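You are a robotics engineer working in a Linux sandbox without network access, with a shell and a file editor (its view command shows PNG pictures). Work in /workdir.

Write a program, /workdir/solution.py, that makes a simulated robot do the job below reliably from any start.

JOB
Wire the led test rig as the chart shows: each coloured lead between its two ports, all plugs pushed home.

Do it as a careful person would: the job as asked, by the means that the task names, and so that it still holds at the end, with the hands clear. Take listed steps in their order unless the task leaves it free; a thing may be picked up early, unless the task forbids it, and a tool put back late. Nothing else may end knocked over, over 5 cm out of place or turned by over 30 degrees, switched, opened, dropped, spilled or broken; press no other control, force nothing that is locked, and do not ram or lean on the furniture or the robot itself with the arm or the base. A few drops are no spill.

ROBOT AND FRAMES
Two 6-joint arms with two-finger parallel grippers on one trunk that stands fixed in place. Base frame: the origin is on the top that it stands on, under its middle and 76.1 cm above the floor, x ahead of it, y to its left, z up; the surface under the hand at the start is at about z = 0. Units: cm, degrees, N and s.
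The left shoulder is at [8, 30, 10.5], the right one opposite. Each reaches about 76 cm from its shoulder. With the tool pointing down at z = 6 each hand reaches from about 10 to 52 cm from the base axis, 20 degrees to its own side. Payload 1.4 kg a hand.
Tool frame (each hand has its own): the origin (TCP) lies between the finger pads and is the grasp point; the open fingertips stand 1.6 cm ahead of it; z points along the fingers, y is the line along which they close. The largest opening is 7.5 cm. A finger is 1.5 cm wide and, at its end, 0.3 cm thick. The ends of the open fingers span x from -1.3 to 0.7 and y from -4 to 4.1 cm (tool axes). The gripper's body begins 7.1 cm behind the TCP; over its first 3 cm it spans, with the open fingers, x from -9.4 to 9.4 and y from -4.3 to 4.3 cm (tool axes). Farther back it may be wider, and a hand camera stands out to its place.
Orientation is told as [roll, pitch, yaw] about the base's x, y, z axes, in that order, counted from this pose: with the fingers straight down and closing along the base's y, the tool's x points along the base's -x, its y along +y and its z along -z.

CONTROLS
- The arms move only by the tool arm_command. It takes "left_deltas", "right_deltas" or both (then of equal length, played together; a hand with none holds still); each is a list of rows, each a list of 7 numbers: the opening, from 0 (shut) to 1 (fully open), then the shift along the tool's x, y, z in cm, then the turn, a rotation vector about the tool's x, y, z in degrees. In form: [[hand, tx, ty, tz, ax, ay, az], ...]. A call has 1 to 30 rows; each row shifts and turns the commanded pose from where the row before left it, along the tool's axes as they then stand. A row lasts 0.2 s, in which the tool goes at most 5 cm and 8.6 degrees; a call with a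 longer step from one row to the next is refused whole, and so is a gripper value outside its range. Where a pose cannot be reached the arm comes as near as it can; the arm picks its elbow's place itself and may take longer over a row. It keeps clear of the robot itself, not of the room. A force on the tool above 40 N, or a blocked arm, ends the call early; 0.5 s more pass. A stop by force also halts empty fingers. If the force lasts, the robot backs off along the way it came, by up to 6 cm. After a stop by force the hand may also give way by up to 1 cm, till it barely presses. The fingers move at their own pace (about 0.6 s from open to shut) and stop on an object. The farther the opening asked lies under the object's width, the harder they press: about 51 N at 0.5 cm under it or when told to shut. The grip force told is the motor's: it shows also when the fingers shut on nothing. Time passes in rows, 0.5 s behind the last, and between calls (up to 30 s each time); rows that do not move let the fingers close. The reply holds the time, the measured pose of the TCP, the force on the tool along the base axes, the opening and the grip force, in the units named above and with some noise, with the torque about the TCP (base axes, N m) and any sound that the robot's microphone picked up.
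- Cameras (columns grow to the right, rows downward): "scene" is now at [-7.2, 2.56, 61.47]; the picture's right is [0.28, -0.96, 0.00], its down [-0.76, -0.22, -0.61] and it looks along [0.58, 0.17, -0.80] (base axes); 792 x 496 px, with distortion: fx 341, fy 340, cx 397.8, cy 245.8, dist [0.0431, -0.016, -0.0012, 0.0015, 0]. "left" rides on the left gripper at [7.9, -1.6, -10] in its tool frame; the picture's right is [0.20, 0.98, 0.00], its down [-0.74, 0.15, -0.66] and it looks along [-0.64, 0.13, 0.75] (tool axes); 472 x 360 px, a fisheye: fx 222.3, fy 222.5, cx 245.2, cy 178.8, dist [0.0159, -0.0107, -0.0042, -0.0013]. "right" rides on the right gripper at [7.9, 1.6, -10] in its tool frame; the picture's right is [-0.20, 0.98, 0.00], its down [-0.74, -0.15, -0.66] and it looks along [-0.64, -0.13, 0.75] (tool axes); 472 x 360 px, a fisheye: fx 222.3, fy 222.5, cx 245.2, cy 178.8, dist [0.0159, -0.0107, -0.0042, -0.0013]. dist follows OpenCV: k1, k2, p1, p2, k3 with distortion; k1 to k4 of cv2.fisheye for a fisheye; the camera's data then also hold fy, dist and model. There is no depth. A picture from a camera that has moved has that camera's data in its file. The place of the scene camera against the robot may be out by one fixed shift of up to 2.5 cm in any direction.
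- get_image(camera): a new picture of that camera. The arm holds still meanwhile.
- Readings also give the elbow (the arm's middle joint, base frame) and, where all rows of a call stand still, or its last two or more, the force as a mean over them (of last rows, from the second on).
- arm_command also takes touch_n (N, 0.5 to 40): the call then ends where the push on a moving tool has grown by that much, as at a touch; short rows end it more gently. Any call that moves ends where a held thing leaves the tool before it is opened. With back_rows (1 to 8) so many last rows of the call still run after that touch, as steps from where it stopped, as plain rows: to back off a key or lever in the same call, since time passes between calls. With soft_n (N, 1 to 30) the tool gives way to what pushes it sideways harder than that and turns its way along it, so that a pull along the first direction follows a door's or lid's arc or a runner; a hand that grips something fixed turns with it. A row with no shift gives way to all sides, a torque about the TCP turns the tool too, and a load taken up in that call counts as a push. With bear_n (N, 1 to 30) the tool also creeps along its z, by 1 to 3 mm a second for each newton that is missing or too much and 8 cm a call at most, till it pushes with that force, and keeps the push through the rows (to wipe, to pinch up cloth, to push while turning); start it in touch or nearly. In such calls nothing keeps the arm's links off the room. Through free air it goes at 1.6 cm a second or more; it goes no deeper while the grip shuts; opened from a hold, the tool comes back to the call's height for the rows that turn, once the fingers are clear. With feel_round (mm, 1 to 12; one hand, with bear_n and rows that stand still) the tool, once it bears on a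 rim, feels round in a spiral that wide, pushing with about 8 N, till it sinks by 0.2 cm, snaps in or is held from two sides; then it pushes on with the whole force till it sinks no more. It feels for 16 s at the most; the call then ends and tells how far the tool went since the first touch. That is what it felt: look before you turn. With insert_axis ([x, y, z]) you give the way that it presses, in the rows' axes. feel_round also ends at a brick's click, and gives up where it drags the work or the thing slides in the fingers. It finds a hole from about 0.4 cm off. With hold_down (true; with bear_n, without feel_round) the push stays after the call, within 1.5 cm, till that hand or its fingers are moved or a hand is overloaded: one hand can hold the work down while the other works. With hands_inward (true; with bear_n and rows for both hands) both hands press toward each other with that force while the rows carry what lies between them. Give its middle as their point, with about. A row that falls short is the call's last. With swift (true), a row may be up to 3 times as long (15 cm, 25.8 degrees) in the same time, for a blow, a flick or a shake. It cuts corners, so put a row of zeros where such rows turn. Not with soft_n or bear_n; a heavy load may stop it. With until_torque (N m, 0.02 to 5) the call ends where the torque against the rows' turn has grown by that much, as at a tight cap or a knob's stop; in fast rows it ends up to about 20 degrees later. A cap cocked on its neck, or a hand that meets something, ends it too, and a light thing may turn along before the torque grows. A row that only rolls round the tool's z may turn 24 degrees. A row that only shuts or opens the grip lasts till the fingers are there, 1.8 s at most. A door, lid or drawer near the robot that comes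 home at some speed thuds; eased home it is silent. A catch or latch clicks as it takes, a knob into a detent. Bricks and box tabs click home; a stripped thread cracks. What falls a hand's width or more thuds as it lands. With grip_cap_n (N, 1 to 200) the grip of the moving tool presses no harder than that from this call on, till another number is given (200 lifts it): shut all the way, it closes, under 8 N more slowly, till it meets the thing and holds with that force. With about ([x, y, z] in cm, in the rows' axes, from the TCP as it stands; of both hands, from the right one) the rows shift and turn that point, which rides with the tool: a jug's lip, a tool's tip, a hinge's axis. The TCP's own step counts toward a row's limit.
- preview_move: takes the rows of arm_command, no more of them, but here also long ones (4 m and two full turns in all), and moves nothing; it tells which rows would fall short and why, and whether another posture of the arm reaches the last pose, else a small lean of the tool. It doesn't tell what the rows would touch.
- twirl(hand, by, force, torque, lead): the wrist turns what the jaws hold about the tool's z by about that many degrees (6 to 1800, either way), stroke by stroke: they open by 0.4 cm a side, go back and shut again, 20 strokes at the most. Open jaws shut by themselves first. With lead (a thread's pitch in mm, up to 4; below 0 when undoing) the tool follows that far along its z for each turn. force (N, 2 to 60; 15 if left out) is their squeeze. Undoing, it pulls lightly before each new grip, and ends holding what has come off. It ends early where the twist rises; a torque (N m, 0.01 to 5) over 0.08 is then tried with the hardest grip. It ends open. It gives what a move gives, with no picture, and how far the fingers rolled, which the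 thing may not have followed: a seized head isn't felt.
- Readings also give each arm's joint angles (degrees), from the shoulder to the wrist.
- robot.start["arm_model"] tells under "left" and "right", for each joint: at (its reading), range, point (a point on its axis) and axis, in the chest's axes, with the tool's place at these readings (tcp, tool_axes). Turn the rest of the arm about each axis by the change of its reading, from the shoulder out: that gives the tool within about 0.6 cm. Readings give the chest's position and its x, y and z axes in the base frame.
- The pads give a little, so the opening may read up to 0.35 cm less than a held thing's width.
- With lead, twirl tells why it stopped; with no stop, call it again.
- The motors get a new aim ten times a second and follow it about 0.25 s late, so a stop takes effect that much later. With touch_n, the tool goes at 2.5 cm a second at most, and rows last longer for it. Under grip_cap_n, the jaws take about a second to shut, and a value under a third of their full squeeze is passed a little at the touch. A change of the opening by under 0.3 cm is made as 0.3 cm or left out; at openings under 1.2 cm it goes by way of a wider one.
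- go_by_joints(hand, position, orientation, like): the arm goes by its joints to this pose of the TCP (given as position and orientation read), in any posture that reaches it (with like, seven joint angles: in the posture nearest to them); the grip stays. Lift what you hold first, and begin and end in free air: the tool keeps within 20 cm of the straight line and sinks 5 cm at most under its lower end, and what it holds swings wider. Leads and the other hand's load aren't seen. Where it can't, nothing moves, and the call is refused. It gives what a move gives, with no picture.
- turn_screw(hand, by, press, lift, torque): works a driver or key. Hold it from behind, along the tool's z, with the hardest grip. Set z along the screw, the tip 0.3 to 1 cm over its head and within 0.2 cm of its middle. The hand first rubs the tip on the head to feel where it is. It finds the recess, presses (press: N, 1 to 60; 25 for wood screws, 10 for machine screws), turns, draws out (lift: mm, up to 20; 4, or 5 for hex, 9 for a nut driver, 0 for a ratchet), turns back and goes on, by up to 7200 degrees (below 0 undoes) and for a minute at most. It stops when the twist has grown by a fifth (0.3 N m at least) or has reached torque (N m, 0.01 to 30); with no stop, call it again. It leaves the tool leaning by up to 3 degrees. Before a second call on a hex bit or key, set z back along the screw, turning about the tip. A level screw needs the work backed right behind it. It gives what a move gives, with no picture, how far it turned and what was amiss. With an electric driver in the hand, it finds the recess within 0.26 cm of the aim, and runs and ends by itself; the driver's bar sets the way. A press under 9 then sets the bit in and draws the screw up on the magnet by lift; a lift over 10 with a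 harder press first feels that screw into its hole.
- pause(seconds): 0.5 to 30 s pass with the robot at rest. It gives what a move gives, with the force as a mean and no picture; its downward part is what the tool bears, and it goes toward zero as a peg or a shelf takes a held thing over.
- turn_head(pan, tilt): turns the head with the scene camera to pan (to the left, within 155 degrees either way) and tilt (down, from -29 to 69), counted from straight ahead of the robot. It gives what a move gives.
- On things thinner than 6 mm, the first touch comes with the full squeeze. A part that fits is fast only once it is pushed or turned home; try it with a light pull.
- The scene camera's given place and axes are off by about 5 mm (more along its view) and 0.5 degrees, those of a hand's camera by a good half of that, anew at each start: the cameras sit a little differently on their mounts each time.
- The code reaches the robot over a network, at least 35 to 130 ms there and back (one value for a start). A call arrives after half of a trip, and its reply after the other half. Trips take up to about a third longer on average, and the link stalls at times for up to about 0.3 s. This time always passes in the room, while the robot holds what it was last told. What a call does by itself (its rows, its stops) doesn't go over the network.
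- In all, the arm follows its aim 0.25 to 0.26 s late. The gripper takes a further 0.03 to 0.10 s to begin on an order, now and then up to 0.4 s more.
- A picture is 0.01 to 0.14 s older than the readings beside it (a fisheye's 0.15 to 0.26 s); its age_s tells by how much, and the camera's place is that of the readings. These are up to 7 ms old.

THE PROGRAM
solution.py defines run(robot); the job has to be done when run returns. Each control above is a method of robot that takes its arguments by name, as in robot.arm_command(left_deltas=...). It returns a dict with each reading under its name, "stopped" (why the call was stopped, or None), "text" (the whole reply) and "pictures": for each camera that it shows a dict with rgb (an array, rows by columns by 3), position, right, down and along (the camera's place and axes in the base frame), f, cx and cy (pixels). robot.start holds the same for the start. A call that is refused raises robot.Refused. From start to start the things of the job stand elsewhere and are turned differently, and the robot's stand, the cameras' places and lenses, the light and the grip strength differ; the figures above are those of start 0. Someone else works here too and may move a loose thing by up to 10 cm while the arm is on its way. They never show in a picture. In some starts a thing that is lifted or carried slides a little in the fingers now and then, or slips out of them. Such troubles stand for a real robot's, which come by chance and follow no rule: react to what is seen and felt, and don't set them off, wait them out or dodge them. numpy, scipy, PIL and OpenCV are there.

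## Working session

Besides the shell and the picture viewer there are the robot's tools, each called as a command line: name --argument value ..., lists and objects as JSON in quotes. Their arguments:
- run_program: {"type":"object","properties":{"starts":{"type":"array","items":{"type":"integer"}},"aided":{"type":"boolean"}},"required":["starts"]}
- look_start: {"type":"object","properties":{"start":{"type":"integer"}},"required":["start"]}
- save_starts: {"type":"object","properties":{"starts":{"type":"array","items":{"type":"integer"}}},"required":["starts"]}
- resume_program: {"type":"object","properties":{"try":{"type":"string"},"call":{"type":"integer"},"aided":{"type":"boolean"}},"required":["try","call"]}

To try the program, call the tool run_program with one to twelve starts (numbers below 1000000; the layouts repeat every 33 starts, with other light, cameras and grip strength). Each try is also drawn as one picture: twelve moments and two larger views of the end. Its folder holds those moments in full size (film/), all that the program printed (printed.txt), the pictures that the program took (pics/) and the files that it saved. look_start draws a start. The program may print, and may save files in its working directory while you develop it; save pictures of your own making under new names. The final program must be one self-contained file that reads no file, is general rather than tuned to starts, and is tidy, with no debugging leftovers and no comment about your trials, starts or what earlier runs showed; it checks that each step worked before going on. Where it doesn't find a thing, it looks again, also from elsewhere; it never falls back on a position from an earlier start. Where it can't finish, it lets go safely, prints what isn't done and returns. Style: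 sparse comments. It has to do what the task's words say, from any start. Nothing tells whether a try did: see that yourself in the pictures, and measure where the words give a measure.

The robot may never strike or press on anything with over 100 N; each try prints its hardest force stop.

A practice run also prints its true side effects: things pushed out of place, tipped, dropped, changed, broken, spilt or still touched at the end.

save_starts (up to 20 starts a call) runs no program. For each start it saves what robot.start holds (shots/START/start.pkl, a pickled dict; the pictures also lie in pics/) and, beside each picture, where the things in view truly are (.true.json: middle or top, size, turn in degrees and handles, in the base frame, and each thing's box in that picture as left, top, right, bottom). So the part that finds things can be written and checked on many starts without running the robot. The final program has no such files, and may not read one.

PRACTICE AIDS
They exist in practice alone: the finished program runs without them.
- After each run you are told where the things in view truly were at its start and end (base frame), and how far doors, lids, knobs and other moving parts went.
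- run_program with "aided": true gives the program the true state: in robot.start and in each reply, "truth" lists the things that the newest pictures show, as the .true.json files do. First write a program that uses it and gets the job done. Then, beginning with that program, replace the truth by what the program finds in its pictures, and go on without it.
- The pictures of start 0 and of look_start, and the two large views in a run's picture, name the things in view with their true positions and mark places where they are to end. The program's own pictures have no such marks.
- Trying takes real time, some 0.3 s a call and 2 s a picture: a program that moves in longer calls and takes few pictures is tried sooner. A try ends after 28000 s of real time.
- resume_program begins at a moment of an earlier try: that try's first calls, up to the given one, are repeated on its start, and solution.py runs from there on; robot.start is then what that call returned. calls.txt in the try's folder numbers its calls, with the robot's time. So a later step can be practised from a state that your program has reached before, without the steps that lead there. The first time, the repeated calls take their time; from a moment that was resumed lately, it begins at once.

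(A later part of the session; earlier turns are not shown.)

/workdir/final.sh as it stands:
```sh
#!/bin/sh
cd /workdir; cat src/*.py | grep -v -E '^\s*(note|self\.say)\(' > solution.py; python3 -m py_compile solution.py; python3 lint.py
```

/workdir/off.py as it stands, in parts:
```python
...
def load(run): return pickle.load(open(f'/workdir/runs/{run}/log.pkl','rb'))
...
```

View /workdir/v/b.png

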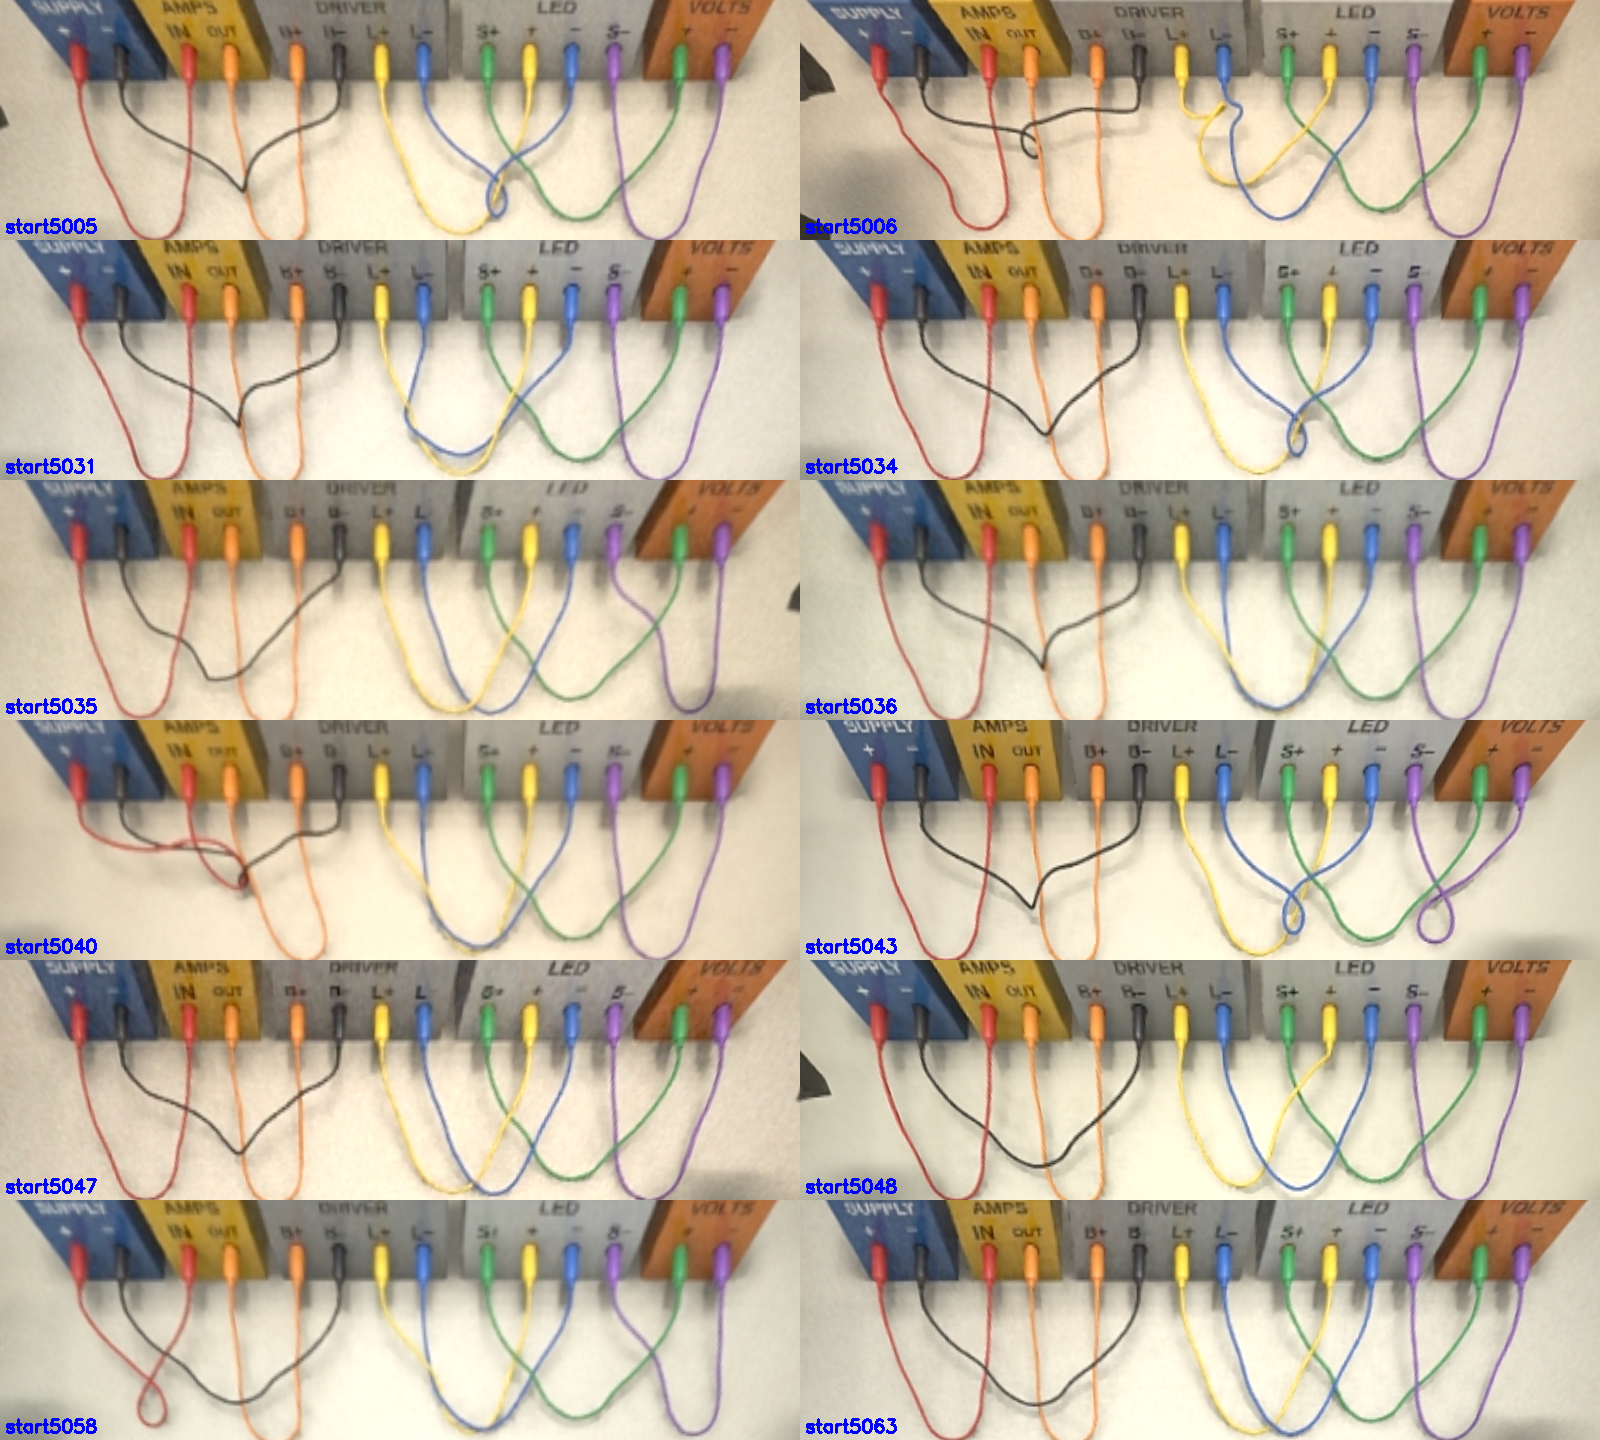

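```bash
cd /workdir && python3 - <<'E'
import re
for f,a,b in (('5040',375,432),('5058',520,587),('5047',385,418)):
    print(f)
    for l in open(f'runs/032_start{f}/notes.txt'):
        w=l.split()
        if a<=int(w[0])<=b and w[2] in('press','shut','eased','shown','wire') or a<=int(w[0])<=b and w[2].startswith('push'): print(l[:175].rstrip())
E
python3 a37.py 032 | head -12; python3 - <<'E'
import pickle
R=pickle.load(open('/workdir/v/creep.pkl','rb'))
for r in R:
    if r[3]>1 and r[4]>.85: print(r[:3],['%.2f'%x for x in r[3:7]])
E
```

```text
5040
384 t526 push6/0 green 12 [ 1.03  0.05 -0.09] [-0.61  0.64  0.07] true None F [-15.3  -2.    3.4] 8
385 t527 push12/0 green 12 [ 1.21 -0.04  0.07] [-0.44  0.26 -0.31] true None F [-17.2  -0.2   2.7] 8
386 t528 push16/0 green 12 [ 1.72 -0.05  0.12] [-0.33 -0.63 -0.55] true None F [-20.5  -0.3   1.2] 8
387 t530 eased green 12 [ 1.39  0.05 -0.14] [-0.28  0.17 -0.28] true None F [-4.2  0.2  0.1] 8
392 t536 shown [0.97 0.32 1.01 1.1  1.04 0.39 1.   1.02 0.81 1.   1.03 0.   0.79 0.  ] [0, 2, 3, 4, 6, 7, 8, 9, 10, 12]
392 t536 press blue 7
401 t546 shut [ 0.64  0.   -0.86  2.29] 1.18 False [-0.6  0.9  3. ]
402 t547 push6/0 blue 7 [1.46 0.36 0.05] [ 0.82 -0.59  0.34] true [43.4  1.2  4.   0.  89. ] F [-11.3   4.1  -0.3] 16
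403 t548 push12/0 blue 7 [1.6  0.47 0.11] [ 0.84 -0.79  0.54] true [43.4  1.2  4.   0.  89. ] F [-16.    3.1   0.5] 16
404 t549 push16/0 blue 7 [1.68 0.53 0.19] [ 0.86 -0.99  0.73] true [43.4  1.2  4.   0.  89. ] F [-19.2   3.7   0.8] 16
405 t550 push16/4 blue 7 [1.67 0.51 0.24] [ 1.41 -2.76  0.69] true [43.4  1.2  4.   0.  90. ] F [-14.1  -2.5   7.1] 16
406 t551 eased blue 7 [1.29 0.19 0.11] [ 1.34 -2.16  0.11] true [43.4  1.2  4.   0.  91. ] F [ 2.6 -1.6  1.6] 16
411 t558 shown [0.97 0.33 1.   1.1  1.06 0.4  1.   1.01 0.81 1.01 1.02 0.   0.8  0.  ] [0, 2, 3, 4, 6, 7, 8, 9, 10, 12]
411 t558 press blue 7
419 t568 shut [ 0.74  0.   -0.86  2.16] 1.15 False [-0.5  0.8  4.8]
420 t569 push6/0 blue 7 [1.44 0.36 0.05] [ 0.65 -0.9   0.12] true [43.4  1.2  4.   0.  89. ] F [-10.2   4.   -0.9] 16
421 t570 push12/0 blue 7 [1.6  0.46 0.14] [ 0.79 -0.79  0.35] true [43.4  1.2  4.   0.  89. ] F [-16.9   4.3   1.4] 16
422 t571 push16/0 blue 7 [1.71 0.54 0.17] [ 0.82 -0.99  0.54] true [43.4  1.2  4.   0.  89. ] F [-21.3   3.    1.4] 16
423 t572 push16/4 blue 7 [1.7  0.5  0.22] [ 1.21 -2.05  0.26] true [43.4  1.2  4.   0.  90. ] F [-16.8  -1.3   8.3] 16
424 t573 push16/8 blue 7 [1.61 0.52 0.27] [ 1.52 -6.39  0.29] true [43.4  1.2  3.9  0.  94. ] F [-17.7  -1.4   8.7] 16
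425 t574 push16/-4 blue 7 [1.68 0.51 0.14] [ 1.58  2.67 -0.54] true [43.4  1.2  4.2 -1.  85. ] F [-20.8   4.5  -0.6] 16
426 t575 push16/-8 blue 7 [1.66 0.5  0.08] [ 1.78  6.62 -0.56] true [43.4  1.2  4.3 -1.  81. ] F [-20.8   3.7  -2.4] 16
427 t576 push24/-4 blue 7 [1.86 0.59 0.23] [ 1.17  5.61 -0.32] true [43.3  1.2  4.3 -1.  82. ] F [-20.2  -3.3   8.3] 16
428 t577 push24/0 blue 7 [1.87 0.63 0.29] [1.27 1.55 0.04] true [43.4  1.2  4.1 -1.  86. ] F [-21.9  -2.8   8.5] 16
429 t578 push24/5 blue 7 [1.87 0.67 0.35] [ 1.3  -3.66  0.66] true [43.4  1.2  4.   0.  91. ] F [-22.2  -2.4   8.5] 16
430 t579 push30/0 blue 7 [2.04 0.81 0.36] [ 1.33 -2.44  0.72] true [43.4  1.2  4.  -1.  90. ] F [-33.5   5.2  -0.9] 16
431 t581 eased blue 7 [1.34 0.26 0.1 ] [ 1.21 -1.34 -0.46] true [43.4  1.2  4.  -1.  90. ] F [-1.8 -0.4  0.8] 16
5058
520 t695 shown [0.98 0.32 1.   1.1  1.06 0.41 1.02 1.05 0.   0.   1.05 0.82 0.   0.86] [0, 2, 3, 4, 6, 7, 10, 11, 13]
520 t695 wire yellow [ -3.02 -14.86   0.64 -29.78   0.  ] 0.03 9
534 t716 shut [ 0.61  0.   -1.57 -1.3 ] 0.91 False [-1.7  1.2 13.9]
540 t726 shown [0.98 0.32 1.   1.11 1.07 0.4  1.02 1.05 0.   0.   1.04 0.83 0.   0.85] [0, 2, 3, 4, 6, 7, 10, 11, 13]
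540 t726 press blue 10
550 t737 shut [ 0.16 -0.   -0.96  1.13] 1.15 False [-2.2 -2.5  5.4]
551 t738 push6/0 blue 10 [ 1.38 -0.3   0.04] [-0.28  0.12 -0.12] true [ 43.4 -13.6   4.1   0.   87. ] F [-13.9  -1.8   3.1] 9
552 t739 push12/0 blue 10 [ 1.49 -0.33  0.14] [-0.04  0.11 -0.14] true [ 43.4 -13.6   4.1   0.   87. ] F [-17.7  -1.2   1.8] 9
553 t740 push16/0 blue 10 [ 1.58 -0.34  0.18] [ 0.03  0.   -0.28] true [ 43.4 -13.6   4.1   0.   87. ] F [-23.2  -1.2   0.8] 9
554 t741 push16/4 blue 10 [ 1.59 -0.32  0.22] [ 0.26 -1.04 -0.13] true [ 43.4 -13.6   4.1   1.   88. ] F [-17.8   1.    7.9] 9
555 t743 eased blue 10 [ 1.28 -0.34  0.05] [-0.01 -0.41  0.32] true [ 43.4 -13.6   4.1   1.   88. ] F [-7.3  0.9  2.7] 9
560 t749 shown [0.98 0.32 1.   1.11 1.07 0.42 1.03 1.05 0.   0.   1.05 0.83 0.   0.85] [0, 2, 3, 4, 6, 7, 10, 11, 13]
560 t749 press blue 10
570 t760 shut [ 0.74 -0.   -0.89  2.09] 1.15 False [-3.1  0.2  6. ]
571 t762 push6/0 blue 10 [ 1.25 -0.07  0.05] [-0.39 -0.02 -0.21] true [ 43.4 -13.6   4.1   0.   88. ] F [-11.5  -1.8   0.6] 10
572 t763 push12/0 blue 10 [ 1.36 -0.07  0.14] [-0.16 -0.24 -0.33] true [ 43.4 -13.6   4.1   0.   88. ] F [-16.6  -1.7   2.3] 10
573 t764 push16/0 blue 10 [ 1.44 -0.09  0.21] [-0.01 -0.35 -0.41] true [ 43.4 -13.6   4.1   0.   88. ] F [-20.9  -1.7   1.2] 10
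574 t765 push16/4 blue 10 [ 1.44 -0.04  0.26] [ 0.59 -1.84 -0.15] true [ 43.4 -13.6   4.    0.   89. ] F [-15.8   1.    7.8] 10
575 t766 push16/8 blue 10 [ 1.39 -0.05  0.27] [ 0.12 -5.89 -0.22] true [ 43.4 -13.6   3.9   0.   93. ] F [-16.2   0.9   7.7] 10
576 t767 push16/-4 blue 10 [ 1.46 -0.1   0.1 ] [-0.81  3.27  0.46] true [ 43.4 -13.6   4.2   0.   84. ] F [-21.9  -2.5  -1.7] 10
577 t768 push16/-8 blue 10 [ 1.43 -0.16  0.03] [-0.98  6.96  0.42] true [ 43.3 -13.6   4.3   0.   81. ] F [-23.7  -2.   -2.1] 10
578 t770 push24/-4 blue 10 [ 1.17 -0.11 -0.02] [-1.08  7.06  0.77] true [ 43.3 -13.6   4.3   0.   81. ] F [-0.3  1.9 -0.9] 10
579 t772 push24/0 blue 10 [ 1.21 -0.06  0.06] [-0.8   3.46  0.66] true [ 43.4 -13.6   4.2   0.   85. ] F [ 0.9  1.5 -2.8] 10
580 t774 push24/5 blue 10 [ 1.19 -0.05  0.11] [ 0.24 -2.21  0.4 ] true [ 43.4 -13.6   4.    0.   90. ] F [ 2.3  0.6 -1.7] 10
581 t776 push30/0 blue 10 [ 1.65 -0.16  0.34] [-0.02 -1.47 -0.35] true [ 43.4 -13.6   4.    0.   89. ] F [-31.5  -1.2  -0.7] 10
582 t777 eased blue 10 [ 1.14 -0.04  0.02] [-0.35 -0.53  0.35] true [ 43.4 -13.6   4.    0.   89. ] F [-3.5 -1.3  0.7] 10
587 t784 shown [0.98 0.31 1.01 1.11 1.06 0.41 1.02 1.05 0.   0.   1.04 0.83 0.   0.86] [0, 2, 3, 4, 6, 7, 10, 11, 13]
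5047
390 t560 push6/0 orange 4 [1.51 0.04 0.08] [-0.11 -0.78  0.52] true [42.7  3.8  4.2  0.  86. ] F [-10.2   2.8   0.5] 16
391 t561 push12/0 orange 4 [1.65 0.05 0.12] [-0.18 -0.77  0.65] true [42.7  3.8  4.2  0.  86. ] F [-16.3   4.    0.6] 16
392 t562 push16/0 orange 4 [1.73 0.09 0.18] [-0.18 -0.87  0.75] true [42.7  3.8  4.2  0.  86. ] F [-20.5   4.8  -0.4] 16
393 t563 push16/4 orange 4 [1.95 0.07 0.23] [ 0.02 -2.91  0.57] true [43.   3.8  4.1  0.  88. ] F [-14.   -2.    5.4] 16
394 t564 push16/8 orange 4 [2.31 0.12 0.34] [ 0.19 -7.61  0.92] true [43.4  3.8  3.9  1.  92. ] F [-13.8  -2.3   4.7] 16
395 t565 eased orange 4 [2.06 0.04 0.17] [ 0.43 -7.13  0.39] true [43.4  3.8  3.9  1.  92. ] F [-0.1  0.   2.1] 16
400 t572 shown [0.96 0.38 0.99 1.09 1.04 0.4  0.   1.02 0.86 0.   1.04 0.82 0.84 0.83] [0, 2, 3, 4, 7, 8, 10, 11, 12, 13]
400 t572 press orange 4
409 t583 shut [ 0.7   0.   -0.85  2.18] 1.15 False [-1.1  0.4  1.9]
410 t584 push6/0 orange 4 [1.38 0.18 0.06] [ 0.18 -0.68  0.51] true [43.4  3.8  4.   0.  89. ] F [-10.9   4.1  -0.9] 13
411 t585 push12/0 orange 4 [1.51 0.24 0.13] [ 0.18 -0.78  0.71] true [43.4  3.8  4.   0.  89. ] F [-16.3   5.   -0.2] 13
412 t586 push16/0 orange 4 [1.59 0.26 0.16] [ 0.1  -0.98  0.85] true [43.4  3.8  4.   0.  89. ] F [-20.    4.3   0.5] 13
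413 t587 push16/4 orange 4 [1.59 0.24 0.18] [ 0.47 -2.2   0.7 ] true [43.4  3.8  4.   0.  90. ] F [-15.2  -1.5   7.3] 13
414 t588 eased orange 4 [1.28 0.19 0.05] [ 0.7  -1.72  0.28] true [43.4  3.8  4.   0.  90. ] F [ 0.1 -0.9  1.3] 13
1593 1065 [-2.15 -1.28 -0.5   0.03  0.41  1.22  3.94] [0.42 0.91 0.96 0.99]
0.8 ports flagged any time 4 at end 2 of runs 12
1 ports flagged any time 3 at end 1 of runs 12
1.2 ports flagged any time 2 at end 1 of runs 12
1.5 ports flagged any time 2 at end 1 of runs 12
032_start5006 829 0 [ 0.36  0.94 -0.1   0.    1.  ]
032_start5035 575 1 [ 0.25  0.88 -0.1   0.    1.  ]
032_start5035 575 3 [0.85 0.99 0.   0.   1.  ]
032_start5035 575 5 [ 0.03  0.97 -0.1   0.    1.  ]
032_start5040 580 7 [1.62 0.91 0.   0.   1.  ]
('032_start5006', 480, 0) ['1.11', '0.93', '-0.10', '0.00']
('032_start5040', 392, 7) ['1.32', '0.96', '0.00', '0.00']
('032_start5040', 411, 7) ['1.57', '0.93', '0.00', '0.00']
('032_start5040', 436, 7) ['1.32', '0.89', '0.00', '0.00']
('032_start5040', 472, 7) ['1.29', '0.90', '0.00', '0.00']
('032_start5040', 508, 7) ['1.33', '0.91', '0.00', '0.00']
('032_start5040', 545, 7) ['1.19', '0.91', '0.00', '0.00']
('032_start5040', 580, 7) ['1.62', '0.91', '0.00', '0.00']
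('032_start5058', 540, 10) ['1.53', '0.99', '0.00', '0.00']
('032_start5058', 560, 10) ['1.11', '0.99', '0.00', '0.00']
```

```bash
cd /workdir && ./final.sh && wc -l solution.py && grep -n -E "note\(|say\(|truth|pickle|open\(" solution.py; grep -n -B3 -A2 "^ *pass$" solution.py; cp solution.py final_033.py
```

```text
unused: ['run']
1429 solution.py
1406-        for _ in range(4):
1407-            try:
1408-                while self.step():
1409:                    pass
1410-                return
1411-            except self.robot.Refused as refusal:
```

run_program --starts '[6000,6001,6002,6003,6004,6005,6006,6007,6008,6009,6010,6011]'

```text
start 6000: the program ran to its end; ended at 938 s after 668 calls; force stops 0; side effects: none; picture: runs/033_start6000/film.png
truly, at the start (base frame, cm): black test lead middle [21.5, 28.1, 0.3]; black test plug middle [32.1, 27.0, 0.6], turned -108.0 degrees; black test plug middle [30.7, 22.6, 0.6], turned -108.0 degrees; red test lead middle [21.0, 17.4, 0.3]; red test plug middle [31.6, 17.9, 0.6], turned -100.0 degrees; red test plug middle [30.8, 13.3, 0.6], turned -100.0 degrees; orange test lead middle [24.0, 5.9, 0.3]; orange test plug middle [34.3, 8.3, 0.6], turned -90.0 degrees; orange test plug middle [34.3, 3.7, 0.6], turned -90.0 degrees; blue test lead middle [20.9, -2.4, 0.3]; blue test plug middle [31.5, -1.6, 0.6], turned -99.0 degrees; blue test plug middle [30.8, -6.2, 0.6], turned -99.0 degrees; yellow test lead middle [28.5, -9.2, 0.3]; yellow test plug middle [39.0, -6.8, 0.6], turned -95.0 degrees; yellow test plug middle [38.6, -11.4, 0.6], turned -95.0 degrees; green test lead middle [26.6, -31.0, 0.5]
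truly, at the end (base frame, cm): black test lead middle [35.0, 10.4, 2.7]; black test plug middle [43.4, 21.4, 4.0], turned -90.0 degrees; black test plug middle [43.4, -0.4, 4.0], turned -90.0 degrees; red test lead middle [33.5, 20.1, 2.2]; red test plug middle [43.4, 25.6, 4.0], turned -90.0 degrees; red test plug middle [43.4, 14.6, 4.0], turned -90.0 degrees; orange test lead middle [33.3, 7.0, 2.1]; orange test plug middle [43.4, 10.4, 4.0], turned -90.0 degrees; orange test plug middle [43.4, 3.8, 4.0], turned -90.0 degrees; blue test lead middle [35.2, -16.2, 2.9]; blue test plug middle [43.4, -23.6, 4.0], turned -90.0 degrees; blue test plug middle [43.4, -8.8, 4.0], turned -90.0 degrees; yellow test lead middle [33.9, -12.5, 2.1]; yellow test plug middle [43.4, -4.6, 4.0], turned -90.0 degrees; yellow test plug middle [43.4, -19.4, 4.0], turned -90.0 degrees; green test lead middle [34.5, -24.8, 2.2]
All plugs are home.

start 6001: the program ran to its end; ended at 875 s after 627 calls; force stops 0; side effects: none; picture: runs/033_start6001/film.png
truly, at the start (base frame, cm): black test lead middle [31.0, 38.9, 0.3]; black test plug middle [41.5, 37.2, 0.6], turned -112.0 degrees; black test plug middle [39.8, 32.9, 0.6], turned -112.0 degrees; red test lead middle [21.0, 15.6, 0.3]; red test plug middle [30.7, 20.2, 0.6], turned -78.0 degrees; red test plug middle [31.5, 15.4, 0.6], turned -74.0 degrees; orange test lead middle [29.2, 11.5, 0.4]; orange test plug middle [38.8, 13.9, 0.6], turned -91.0 degrees; orange test plug middle [40.2, 9.4, 0.6], turned -92.0 degrees; blue test lead middle [27.6, 0.2, 0.3]; blue test plug middle [38.2, 1.2, 0.6], turned -97.0 degrees; blue test plug middle [37.6, -3.3, 0.6], turned -97.0 degrees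; yellow test lead middle [23.2, -8.6, 0.3]; yellow test plug middle [33.7, -7.3, 0.6], turned -96.0 degrees; yellow test plug middle [33.2, -11.9, 0.6], turned -96.0 degrees; green test lead middle [26.8, -21.1, 0.3]
truly, at the end (base frame, cm): black test lead middle [35.2, 15.5, 2.1]; black test plug middle [43.4, 26.4, 4.0], turned -90.0 degrees; black test plug middle [43.4, 4.6, 4.0], turned -90.0 degrees; red test lead middle [33.7, 24.7, 2.0]; red test plug middle [43.4, 30.6, 4.0], turned -90.0 degrees; red test plug middle [43.4, 19.6, 4.0], turned -90.0 degrees; orange test lead middle [33.3, 12.0, 2.1]; orange test plug middle [43.4, 15.4, 4.0], turned -90.0 degrees; orange test plug middle [43.4, 8.8, 4.0], turned -90.0 degrees; blue test lead middle [34.7, -10.7, 2.4]; blue test plug middle [43.4, -18.6, 4.0], turned -90.0 degrees; blue test plug middle [43.4, -3.8, 4.0], turned -90.0 degrees; yellow test lead middle [34.2, -8.7, 2.1]; yellow test plug middle [43.4, 0.4, 4.0], turned -90.0 degrees; yellow test plug middle [43.4, -14.4, 4.0], turned -90.0 degrees; green test lead middle [34.5, -20.0, 2.2]
All plugs are home.

start 6002: the program ran to its end; ended at 751 s after 529 calls; force stops 0; side effects: none; picture: runs/033_start6002/film.png
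truly, at the start (base frame, cm): black test lead middle [31.4, 45.5, 0.3]; black test plug middle [41.2, 41.3, 0.6], turned -125.0 degrees; black test plug middle [38.5, 37.6, 0.6], turned -125.0 degrees; red test lead middle [19.1, 26.8, 0.3]; red test plug middle [29.3, 24.0, 0.6], turned -118.0 degrees; red test plug middle [27.1, 19.9, 0.6], turned -118.0 degrees; orange test lead middle [29.5, 18.9, 0.3]; orange test plug middle [40.0, 18.4, 0.6], turned -105.0 degrees; orange test plug middle [38.8, 14.0, 0.6], turned -105.0 degrees; blue test lead middle [28.8, 7.9, 0.3]; blue test plug middle [39.2, 6.1, 0.6], turned -113.0 degrees; blue test plug middle [37.4, 1.8, 0.6], turned -113.0 degrees; yellow test lead middle [26.8, -8.0, 0.3]; yellow test plug middle [36.9, -4.6, 0.6], turned -84.0 degrees; yellow test plug middle [37.3, -9.2, 0.6], turned -84.0 degrees; green test lead middle [23.3, -20.7, 0.4]
truly, at the end (base frame, cm): black test lead middle [34.9, 20.4, 2.8]; black test plug middle [43.4, 31.4, 4.0], turned -90.0 degrees; black test plug middle [43.4, 9.6, 4.0], turned -90.0 degrees; red test lead middle [34.8, 30.3, 2.3]; red test plug middle [43.4, 24.6, 4.0], turned -90.0 degrees; red test plug middle [43.4, 35.6, 4.0], turned -90.0 degrees; orange test lead middle [33.3, 17.1, 2.1]; orange test plug middle [43.4, 20.4, 4.0], turned -90.0 degrees; orange test plug middle [43.4, 13.8, 4.0], turned -90.0 degrees; blue test lead middle [33.9, -5.2, 2.2]; blue test plug middle [43.4, 1.2, 4.0], turned -90.0 degrees; blue test plug middle [43.4, -13.6, 4.0], turned -90.0 degrees; yellow test lead middle [34.0, -3.0, 2.2]; yellow test plug middle [43.4, 5.4, 4.0], turned -89.0 degrees; yellow test plug middle [43.4, -9.4, 4.0], turned -90.0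 degrees; green test lead middle [34.4, -14.8, 2.4]
All plugs are home.

start 6003: the program ran to its end; ended at 972 s after 701 calls; force stops 0; side effects: none; picture: runs/033_start6003/film.png
truly, at the start (base frame, cm): black test lead middle [22.3, 24.7, 0.3]; black test plug middle [31.2, 30.5, 0.6], turned -69.0 degrees; black test plug middle [32.8, 26.2, 0.6], turned -69.0 degrees; red test lead middle [21.7, 15.4, 0.3]; red test plug middle [30.3, 21.4, 0.6], turned -68.0 degrees; red test plug middle [32.1, 17.2, 0.6], turned -68.0 degrees; orange test lead middle [28.0, 6.7, 0.3]; orange test plug middle [37.1, 12.0, 0.6], turned -72.0 degrees; orange test plug middle [38.5, 7.7, 0.6], turned -72.0 degrees; blue test lead middle [23.3, -3.6, 0.5]; blue test plug middle [32.3, 0.5, 0.6], turned -80.0 degrees; blue test plug middle [34.4, -2.7, 0.6], turned -77.0 degrees; yellow test lead middle [22.7, -7.8, 0.3]; yellow test plug middle [34.2, -9.9, 0.6], turned -108.0 degrees; yellow test plug middle [30.3, -13.4, 0.6], turned -104.0 degrees; green test lead middle [19.5, -23.3, 0.3]
truly, at the end (base frame, cm): black test lead middle [36.2, 15.4, 2.9]; black test plug middle [43.4, 4.6, 4.0], turned -90.0 degrees; black test plug middle [43.4, 26.4, 4.0], turned -89.0 degrees; red test lead middle [33.5, 25.0, 2.2]; red test plug middle [43.4, 30.6, 4.0], turned -90.0 degrees; red test plug middle [43.4, 19.6, 4.0], turned -90.0 degrees; orange test lead middle [33.3, 11.7, 2.1]; orange test plug middle [43.4, 15.4, 4.0], turned -90.0 degrees; orange test plug middle [43.4, 8.8, 4.0], turned -90.0 degrees; blue test lead middle [33.9, -10.5, 2.0]; blue test plug middle [43.4, -3.8, 4.0], turned -89.0 degrees; blue test plug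 middle [43.4, -18.6, 4.0], turned -91.0 degrees; yellow test lead middle [33.8, -7.1, 2.3]; yellow test plug middle [43.4, 0.4, 4.0], turned -89.0 degrees; yellow test plug middle [43.4, -14.4, 4.0], turned -90.0 degrees; green test lead middle [34.5, -19.9, 2.3]
All plugs are home.

start 6004: the program ran to its end; ended at 855 s after 590 calls; force stops 1, the hardest at 40 N; side effects: none; picture: runs/033_start6004/film.png
truly, at the start (base frame, cm): black test lead middle [21.7, 23.2, 0.3]; black test plug middle [30.9, 28.6, 0.6], turned -72.0 degrees; black test plug middle [32.3, 24.2, 0.6], turned -72.0 degrees; red test lead middle [28.7, 16.8, 0.3]; red test plug middle [39.2, 15.4, 0.6], turned -111.0 degrees; red test plug middle [37.6, 11.1, 0.6], turned -111.0 degrees; orange test lead middle [20.6, -1.0, 0.4]; orange test plug middle [29.8, 4.5, 0.6], turned -71.0 degrees; orange test plug middle [30.8, 0.7, 0.6], turned -68.0 degrees; blue test lead middle [26.0, -5.6, 0.4]; blue test plug middle [36.2, -4.3, 0.6], turned -96.0 degrees; blue test plug middle [36.4, -8.9, 0.6], turned -95.0 degrees; yellow test lead middle [20.6, -17.9, 0.3]; yellow test plug middle [29.2, -11.4, 0.6], turned -64.0 degrees; yellow test plug middle [30.6, -15.5, 0.6], turned -66.0 degrees; green test lead middle [20.6, -25.1, 0.4]
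truly, at the end (base frame, cm): black test lead middle [35.1, 11.4, 2.6]; black test plug middle [43.4, 21.4, 4.0], turned -90.0 degrees; black test plug middle [43.4, -0.4, 4.0], turned -90.0 degrees; red test lead middle [34.8, 16.9, 2.4]; red test plug middle [43.4, 25.6, 4.0], turned -90.0 degrees; red test plug middle [43.4, 14.6, 4.0], turned -90.0 degrees; orange test lead middle [33.4, 6.9, 2.0]; orange test plug middle [43.4, 10.4, 4.0], turned -90.0 degrees; orange test plug middle [43.4, 3.8, 4.0], turned -90.0 degrees; blue test lead middle [34.5, -14.0, 2.4]; blue test plug middle [43.4, -8.8, 4.0], turned -90.0 degrees; blue test plug middle [43.4, -23.6, 4.0], turned -91.0 degrees; yellow test lead middle [33.9, -12.2, 2.2]; yellow test plug middle [43.4, -4.6, 4.0], turned -89.0 degrees; yellow test plug middle [43.4, -19.4, 4.0], turned -90.0 degrees; green test lead middle [34.5, -24.9, 2.2]
All plugs are home.

start 6005: the program ran to its end; ended at 854 s after 618 calls; force stops 0; side effects: none; picture: runs/033_start6005/film.png
truly, at the start (base frame, cm): black test lead middle [28.2, 36.6, 0.3]; black test plug middle [35.7, 44.1, 0.6], turned -58.0 degrees; black test plug middle [38.1, 40.3, 0.6], turned -58.0 degrees; red test lead middle [19.4, 29.1, 0.4]; red test plug middle [30.0, 29.8, 0.6], turned -99.0 degrees; red test plug middle [29.3, 25.3, 0.7], turned -99.0 degrees; orange test lead middle [28.3, 24.2, 0.3]; orange test plug middle [38.6, 22.1, 0.6], turned -114.0 degrees; orange test plug middle [36.8, 17.9, 0.6], turned -114.0 degrees; blue test lead middle [27.7, 5.6, 0.3]; blue test plug middle [37.2, 10.2, 0.6], turned -77.0 degrees; blue test plug middle [38.4, 5.7, 0.6], turned -77.0 degrees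; yellow test lead middle [19.4, 3.4, 0.4]; yellow test plug middle [30.1, 4.8, 0.7], turned -90.0 degrees; yellow test plug middle [29.2, 0.2, 0.6], turned -97.0 degrees; green test lead middle [29.5, -4.4, 0.3]
truly, at the end (base frame, cm): black test lead middle [35.0, 25.5, 2.6]; black test plug middle [43.4, 36.4, 4.0], turned -90.0 degrees; black test plug middle [43.4, 14.6, 4.0], turned -90.0 degrees; red test lead middle [33.5, 35.1, 2.1]; red test plug middle [43.4, 40.6, 4.0], turned -90.0 degrees; red test plug middle [43.4, 29.6, 4.0], turned -90.0 degrees; orange test lead middle [33.3, 22.0, 2.0]; orange test plug middle [43.4, 25.4, 4.0], turned -90.0 degrees; orange test plug middle [43.4, 18.8, 4.0], turned -90.0 degrees; blue test lead middle [33.8, -1.0, 2.3]; blue test plug middle [43.4, 6.2, 4.0], turned -90.0 degrees; blue test plug middle [43.4, -8.6, 4.0], turned -91.0 degrees; yellow test lead middle [33.9, 2.8, 2.2]; yellow test plug middle [43.4, 10.4, 4.0], turned -89.0 degrees; yellow test plug middle [43.4, -4.4, 4.0], turned -90.0 degrees; green test lead middle [34.5, -9.8, 2.2]
All plugs are home.

start 6006: the program ran to its end; ended at 838 s after 579 calls; force stops 0; side effects: none; picture: runs/033_start6006/film.png
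truly, at the start (base frame, cm): black test lead middle [26.9, 41.1, 0.3]; black test plug middle [37.4, 39.5, 0.6], turned -111.0 degrees; black test plug middle [35.8, 35.2, 0.6], turned -111.0 degrees; red test lead middle [22.6, 32.8, 0.3]; red test plug middle [32.8, 29.9, 0.6], turned -119.0 degrees; red test plug middle [30.5, 25.9, 0.6], turned -119.0 degrees; orange test lead middle [25.4, 22.3, 0.3]; orange test plug middle [35.8, 20.0, 0.6], turned -116.0 degrees; orange test plug middle [33.8, 15.8, 0.6], turned -116.0 degrees; blue test lead middle [27.4, 13.3, 0.3]; blue test plug middle [37.5, 10.1, 0.6], turned -120.0 degrees; blue test plug middle [35.2, 6.1, 0.6], turned -120.0 degrees; yellow test lead middle [23.3, 3.3, 0.3]; yellow test plug middle [33.5, 0.6, 0.6], turned -117.0 degrees; yellow test plug middle [31.4, -3.5, 0.6], turned -117.0 degrees; green test lead middle [30.1, -7.0, 0.3]
truly, at the end (base frame, cm): black test lead middle [34.9, 25.5, 2.8]; black test plug middle [43.4, 36.4, 4.0], turned -90.0 degrees; black test plug middle [43.4, 14.6, 4.0], turned -91.0 degrees; red test lead middle [33.5, 35.0, 2.1]; red test plug middle [43.4, 40.6, 4.0], turned -90.0 degrees; red test plug middle [43.4, 29.6, 4.0], turned -90.0 degrees; orange test lead middle [33.3, 22.1, 2.1]; orange test plug middle [43.4, 25.4, 4.0], turned -90.0 degrees; orange test plug middle [43.4, 18.8, 4.0], turned -90.0 degrees; blue test lead middle [33.8, -1.2, 2.1]; blue test plug middle [43.4, 6.2, 4.0], turned -90.0 degrees; blue test plug middle [43.4, -8.6, 4.0], turned -90.0 degrees; yellow test lead middle [33.8, 2.9, 2.1]; yellow test plug middle [43.4, 10.4, 4.0], turned -90.0 degrees; yellow test plug middle [43.4, -4.4, 4.0], turned -90.0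 degrees; green test lead middle [34.5, -10.2, 2.4]
All plugs are home.

start 6007: the program ran to its end; ended at 978 s after 681 calls; force stops 0; side effects: none; picture: runs/033_start6007/film.png
truly, at the start (base frame, cm): black test lead middle [21.4, 34.1, 0.3]; black test plug middle [31.6, 31.3, 0.6], turned -118.0 degrees; black test plug middle [29.5, 27.2, 0.6], turned -118.0 degrees; red test lead middle [22.9, 13.1, 0.3]; red test plug middle [31.6, 19.3, 0.6], turned -67.0 degrees; red test plug middle [33.4, 15.0, 0.6], turned -67.0 degrees; orange test lead middle [27.6, 7.3, 0.3]; orange test plug middle [37.9, 9.5, 0.6], turned -91.0 degrees; orange test plug middle [37.9, 4.9, 0.6], turned -91.0 degrees; blue test lead middle [23.0, -5.6, 0.3]; blue test plug middle [32.3, -0.4, 0.6], turned -72.0 degrees; blue test plug middle [33.3, -4.4, 0.6], turned -73.0 degrees; yellow test lead middle [26.2, -10.8, 0.4]; yellow test plug middle [36.6, -9.4, 0.6], turned -96.0 degrees; yellow test plug middle [36.3, -14.0, 0.6], turned -96.0 degrees; green test lead middle [27.1, -25.0, 0.3]
truly, at the end (base frame, cm): black test lead middle [34.9, 15.5, 2.8]; black test plug middle [43.4, 26.4, 4.0], turned -90.0 degrees; black test plug middle [43.4, 4.6, 4.0], turned -91.0 degrees; red test lead middle [33.5, 25.1, 2.1]; red test plug middle [43.4, 30.6, 4.0], turned -90.0 degrees; red test plug middle [43.4, 19.6, 4.0], turned -90.0 degrees; orange test lead middle [33.3, 12.1, 2.1]; orange test plug middle [43.4, 15.4, 4.0], turned -90.0 degrees; orange test plug middle [43.4, 8.8, 4.0], turned -90.0 degrees; blue test lead middle [33.9, -10.3, 2.2]; blue test plug middle [43.4, -3.8, 4.0], turned -90.0 degrees; blue test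 plug middle [43.4, -18.6, 4.0], turned -90.0 degrees; yellow test lead middle [34.1, -8.1, 2.2]; yellow test plug middle [43.4, 0.4, 4.0], turned -90.0 degrees; yellow test plug middle [43.4, -14.4, 4.0], turned -90.0 degrees; green test lead middle [34.4, -19.8, 2.4]
All plugs are home.

start 6008: the program ran to its end; ended at 776 s after 543 calls; force stops 0; side effects: none; picture: runs/033_start6008/film.png
truly, at the start (base frame, cm): black test lead middle [16.4, 42.4, 0.3]; black test plug middle [26.1, 38.2, 0.6], turned -126.0 degrees; black test plug middle [23.4, 34.5, 0.6], turned -126.0 degrees; red test lead middle [25.6, 34.1, 0.3]; red test plug middle [36.2, 33.9, 0.6], turned -104.0 degrees; red test plug middle [35.1, 29.5, 0.6], turned -104.0 degrees; orange test lead middle [25.9, 17.2, 0.3]; orange test plug middle [35.6, 21.5, 0.6], turned -79.0 degrees; orange test plug middle [36.5, 16.9, 0.6], turned -79.0 degrees; blue test lead middle [26.1, 6.9, 0.3]; blue test plug middle [36.1, 10.3, 0.6], turned -84.0 degrees; blue test plug middle [36.6, 5.7, 0.6], turned -84.0 degrees; yellow test lead middle [23.5, -2.3, 0.3]; yellow test plug middle [33.9, -0.6, 0.6], turned -94.0 degrees; yellow test plug middle [33.6, -5.2, 0.6], turned -94.0 degrees; green test lead middle [26.7, -18.6, 0.3]
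truly, at the end (base frame, cm): black test lead middle [35.0, 25.8, 2.8]; black test plug middle [43.4, 36.4, 4.0], turned -90.0 degrees; black test plug middle [43.4, 14.6, 4.0], turned -90.0 degrees; red test lead middle [33.7, 34.0, 2.2]; red test plug middle [43.4, 40.6, 4.0], turned -90.0 degrees; red test plug middle [43.4, 29.6, 4.0], turned -90.0 degrees; orange test lead middle [33.3, 22.1, 2.0]; orange test plug middle [43.4, 25.4, 4.0], turned -90.0 degrees; orange test plug middle [43.4, 18.8, 4.0], turned -90.0 degrees; blue test lead middle [35.2, -1.2, 2.5]; blue test plug middle [43.4, -8.6, 4.0], turned -90.0 degrees; blue test plug middle [43.4, 6.2, 4.0], turned -90.0 degrees; yellow test lead middle [33.9, 2.9, 1.9]; yellow test plug middle [43.4, 10.4, 4.0], turned -90.0 degrees; yellow test plug middle [43.4, -4.4, 4.0], turned -90.0 degrees; green test lead middle [34.5, -9.9, 2.1]
All plugs are home.

start 6009: the program ran to its end; ended at 1187 s after 772 calls; force stops 0; side effects: none; picture: runs/033_start6009/film.png
truly, at the start (base frame, cm): black test lead middle [26.3, 31.5, 0.3]; black test plug middle [35.9, 36.0, 0.6], turned -77.0 degrees; black test plug middle [36.9, 31.5, 0.6], turned -77.0 degrees; red test lead middle [25.8, 20.6, 0.4]; red test plug middle [34.9, 24.8, 0.6], turned -78.0 degrees; red test plug middle [36.3, 22.7, 0.7], turned -71.0 degrees; orange test lead middle [25.5, 17.5, 0.4]; orange test plug middle [36.9, 15.5, 0.6], turned -109.0 degrees; orange test plug middle [32.8, 11.4, 0.6], turned -108.0 degrees; blue test lead middle [25.0, 3.4, 0.3]; blue test plug middle [35.1, 6.5, 0.6], turned -85.0 degrees; blue test plug middle [35.5, 1.9, 0.6], turned -85.0 degrees; yellow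 test lead middle [23.9, -8.5, 0.4]; yellow test plug middle [33.5, -3.9, 0.6], turned -77.0 degrees; yellow test plug middle [34.5, -8.4, 0.6], turned -77.0 degrees; green test lead middle [20.6, -12.0, 0.3]
truly, at the end (base frame, cm): black test lead middle [35.3, 20.8, 2.9]; black test plug middle [43.4, 9.6, 4.0], turned -91.0 degrees; black test plug middle [43.4, 31.4, 4.0], turned -90.0 degrees; red test lead middle [33.9, 28.3, 2.2]; red test plug middle [43.4, 35.6, 4.0], turned -89.0 degrees; red test plug middle [43.4, 24.6, 4.0], turned -90.0 degrees; orange test lead middle [33.9, 18.2, 2.1]; orange test plug middle [43.4, 20.4, 4.0], turned -90.0 degrees; orange test plug middle [43.4, 13.8, 4.0], turned -90.0 degrees; blue test lead middle [35.2, -6.3, 2.5]; blue test plug middle [43.4, -13.6, 4.0], turned -90.0 degrees; blue test plug middle [43.4, 1.2, 4.0], turned -90.0 degrees; yellow test lead middle [34.0, -2.8, 1.9]; yellow test plug middle [43.4, 5.4, 4.0], turned -90.0 degrees; yellow test plug middle [43.4, -9.4, 4.0], turned -90.0 degrees; green test lead middle [34.7, -14.3, 2.0]
All plugs are home.

start 6010: the program ran to its end; ended at 792 s after 561 calls; force stops 0; side effects: none; picture: runs/033_start6010/film.png
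truly, at the start (base frame, cm): black test lead middle [22.9, 20.5, 0.3]; black test plug middle [31.0, 27.4, 0.6], turned -62.0 degrees; black test plug middle [33.2, 23.3, 0.6], turned -62.0 degrees; red test lead middle [22.7, 11.4, 0.3]; red test plug middle [32.1, 16.4, 0.6], turned -74.0 degrees; red test plug middle [33.3, 12.0, 0.6], turned -74.0 degrees; orange test lead middle [29.8, 2.7, 0.3]; orange test plug middle [40.2, 4.2, 0.6], turned -94.0 degrees; orange test plug middle [39.9, -0.3, 0.6], turned -94.0 degrees; blue test lead middle [21.5, -9.3, 0.4]; blue test plug middle [31.9, -5.4, 0.6], turned -79.0 degrees; blue test plug middle [31.6, -10.6, 0.6], turned -81.0 degrees; yellow test lead middle [26.8, -13.8, 0.3]; yellow test plug middle [37.3, -14.6, 0.6], turned -107.0 degrees; yellow test plug middle [36.0, -19.0, 0.6], turned -107.0 degrees; green test lead middle [21.5, -25.5, 0.4]
truly, at the end (base frame, cm): black test lead middle [36.0, 10.4, 3.0]; black test plug middle [43.4, -0.4, 4.0], turned -90.0 degrees; black test plug middle [43.4, 21.4, 4.0], turned -90.0 degrees; red test lead middle [33.5, 20.0, 2.2]; red test plug middle [43.4, 25.6, 4.0], turned -90.0 degrees; red test plug middle [43.4, 14.6, 4.0], turned -90.0 degrees; orange test lead middle [33.3, 6.8, 2.1]; orange test plug middle [43.4, 10.4, 4.0], turned -90.0 degrees; orange test plug middle [43.4, 3.8, 4.0], turned -90.0 degrees; blue test lead middle [35.3, -16.3, 2.4]; blue test plug middle [43.4, -23.6, 4.0], turned -90.0 degrees; blue test plug middle [43.4, -8.8, 4.0], turned -90.0 degrees; yellow test lead middle [33.9, -12.0, 2.1]; yellow test plug middle [43.4, -4.6, 4.0], turned -89.0 degrees; yellow test plug middle [43.4, -19.4, 4.0], turned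 -90.0 degrees; green test lead middle [34.4, -24.9, 2.5]
All plugs are home.

start 6011: the program ran to its end; ended at 961 s after 668 calls; force stops 0; side effects: none; picture: runs/033_start6011/film.png
truly, at the start (base frame, cm): black test lead middle [20.4, 26.5, 0.3]; black test plug middle [30.8, 24.3, 0.6], turned -114.0 degrees; black test plug middle [28.9, 20.1, 0.6], turned -116.0 degrees; red test lead middle [25.3, 19.4, 0.3]; red test plug middle [35.9, 19.1, 0.6], turned -105.0 degrees; red test plug middle [34.7, 14.6, 0.6], turned -105.0 degrees; orange test lead middle [24.4, 7.4, 0.3]; orange test plug middle [35.0, 8.1, 0.6], turned -99.0 degrees; orange test plug middle [34.2, 3.5, 0.6], turned -99.0 degrees; blue test lead middle [29.1, -4.8, 0.3]; blue test plug middle [39.7, -5.4, 0.6], turned -106.0 degrees; blue test plug middle [38.5, -9.9, 0.6], turned -106.0 degrees; yellow test lead middle [20.8, -13.7, 0.3]; yellow test plug middle [31.2, -12.0, 0.6], turned -93.0 degrees; yellow test plug middle [31.0, -16.6, 0.6], turned -93.0 degrees; green test lead middle [22.8, -29.3, 0.3]
truly, at the end (base frame, cm): black test lead middle [35.0, 10.8, 2.8]; black test plug middle [43.4, 21.4, 4.0], turned -90.0 degrees; black test plug middle [43.4, -0.4, 4.0], turned -90.0 degrees; red test lead middle [33.7, 19.0, 2.1]; red test plug middle [43.4, 25.6, 4.0], turned -90.0 degrees; red test plug middle [43.4, 14.6, 4.0], turned -90.0 degrees; orange test lead middle [33.3, 7.2, 2.1]; orange test plug middle [43.4, 10.4, 4.0], turned -90.0 degrees; orange test plug middle [43.4, 3.8, 4.0], turned -90.0 degrees; blue test lead middle [34.1, -15.1, 2.1]; blue test plug middle [43.4, -8.8, 4.0], turned -90.0 degrees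; blue test plug middle [43.4, -23.6, 4.0], turned -90.0 degrees; yellow test lead middle [33.9, -13.0, 2.0]; yellow test plug middle [43.3, -4.6, 4.0], turned -89.0 degrees; yellow test plug middle [43.4, -19.4, 4.0], turned -90.0 degrees; green test lead middle [34.5, -24.8, 2.2]
All plugs are home.
```

```bash
cd /workdir && cmp solution.py final_033.py && echo same; ls runs | tail -15; cat un.py; cat us.py
```

```text
same
032_start5048
032_start5058
032_start5063
033_start6000
033_start6001
033_start6002
033_start6003
033_start6004
033_start6005
033_start6006
033_start6007
033_start6008
033_start6009
033_start6010
033_start6011
from off import *
import off, json
from PIL import Image
# helpers for unaided (log-less) tries
NOTES=[]; off.note=lambda *a,**k: NOTES.append(a)
class R:
    def __init__(s,S): s.start=S; s.Refused=Exception
def pic(f):
    d=json.load(open(f[:-4]+'.json')); d['rgb']=np.array(Image.open(f).convert('RGB')); return Camera(d)
def scenes(run): return sorted(glob.glob(f'/workdir/runs/{run}/pics/*_scene.png'),key=lambda f:int(f.split('/')[-1].split('_')[0]))[1:]
def job_of(run):
    J=Job(R(pickle.load(open('/workdir/shots/%d/start.pkl'%(int(run.split('start')[1])%33),'rb'))))
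    c=pic(scenes(run)[0]); rig=find_rig(c)[0]; c=c.at(inv(rig)@c.T); J.eye=J.face.align(c,c.T,np.array([1.5,1.5,1.5,.4,.4,.4]))[0].T
    J.hands=[Fitter(a,rig,J.face,J.filled) for a in J.arms]; J.rig=rig
    for a in J.arms: a.q=a.solve(parked(a,rig[1,3]),a.zero)
    return J
def rect(c,z=0.5,ys=(45,-45),xs=(3,-28),k=.1):
    y,x=np.meshgrid(np.arange(*ys,-k),np.arange(*xs,-k)); im=c.sample(np.dstack([x,y,0*x+z]))
    return np.ascontiguousarray(255*np.clip(im/np.percentile(im,97),0,1)**.8)
from un import *
# us.py run n,n,n|all yl yr: rectified scene pictures of an unaided try
run=sys.argv[1]; J=job_of(run); F=scenes(run)[1:]; ys=tuple(map(float,sys.argv[3:5])) or (45,-45); name=lambda f:f.split('/')[-1][:-10]
if sys.argv[2]=='all': print(len(F),*map(name,F))
ims=[]
for f in F:
    if sys.argv[2]=='all' or name(f) in sys.argv[2].split(','):
        im=rect(pic(f).at(J.eye),ys=ys,k=.15); cv2.putText(im,name(f),(3,200),0,.5,(0,0,255),1); ims.append(im)
save('b',sheet(ims,1500//ims[0].shape[1]))
```

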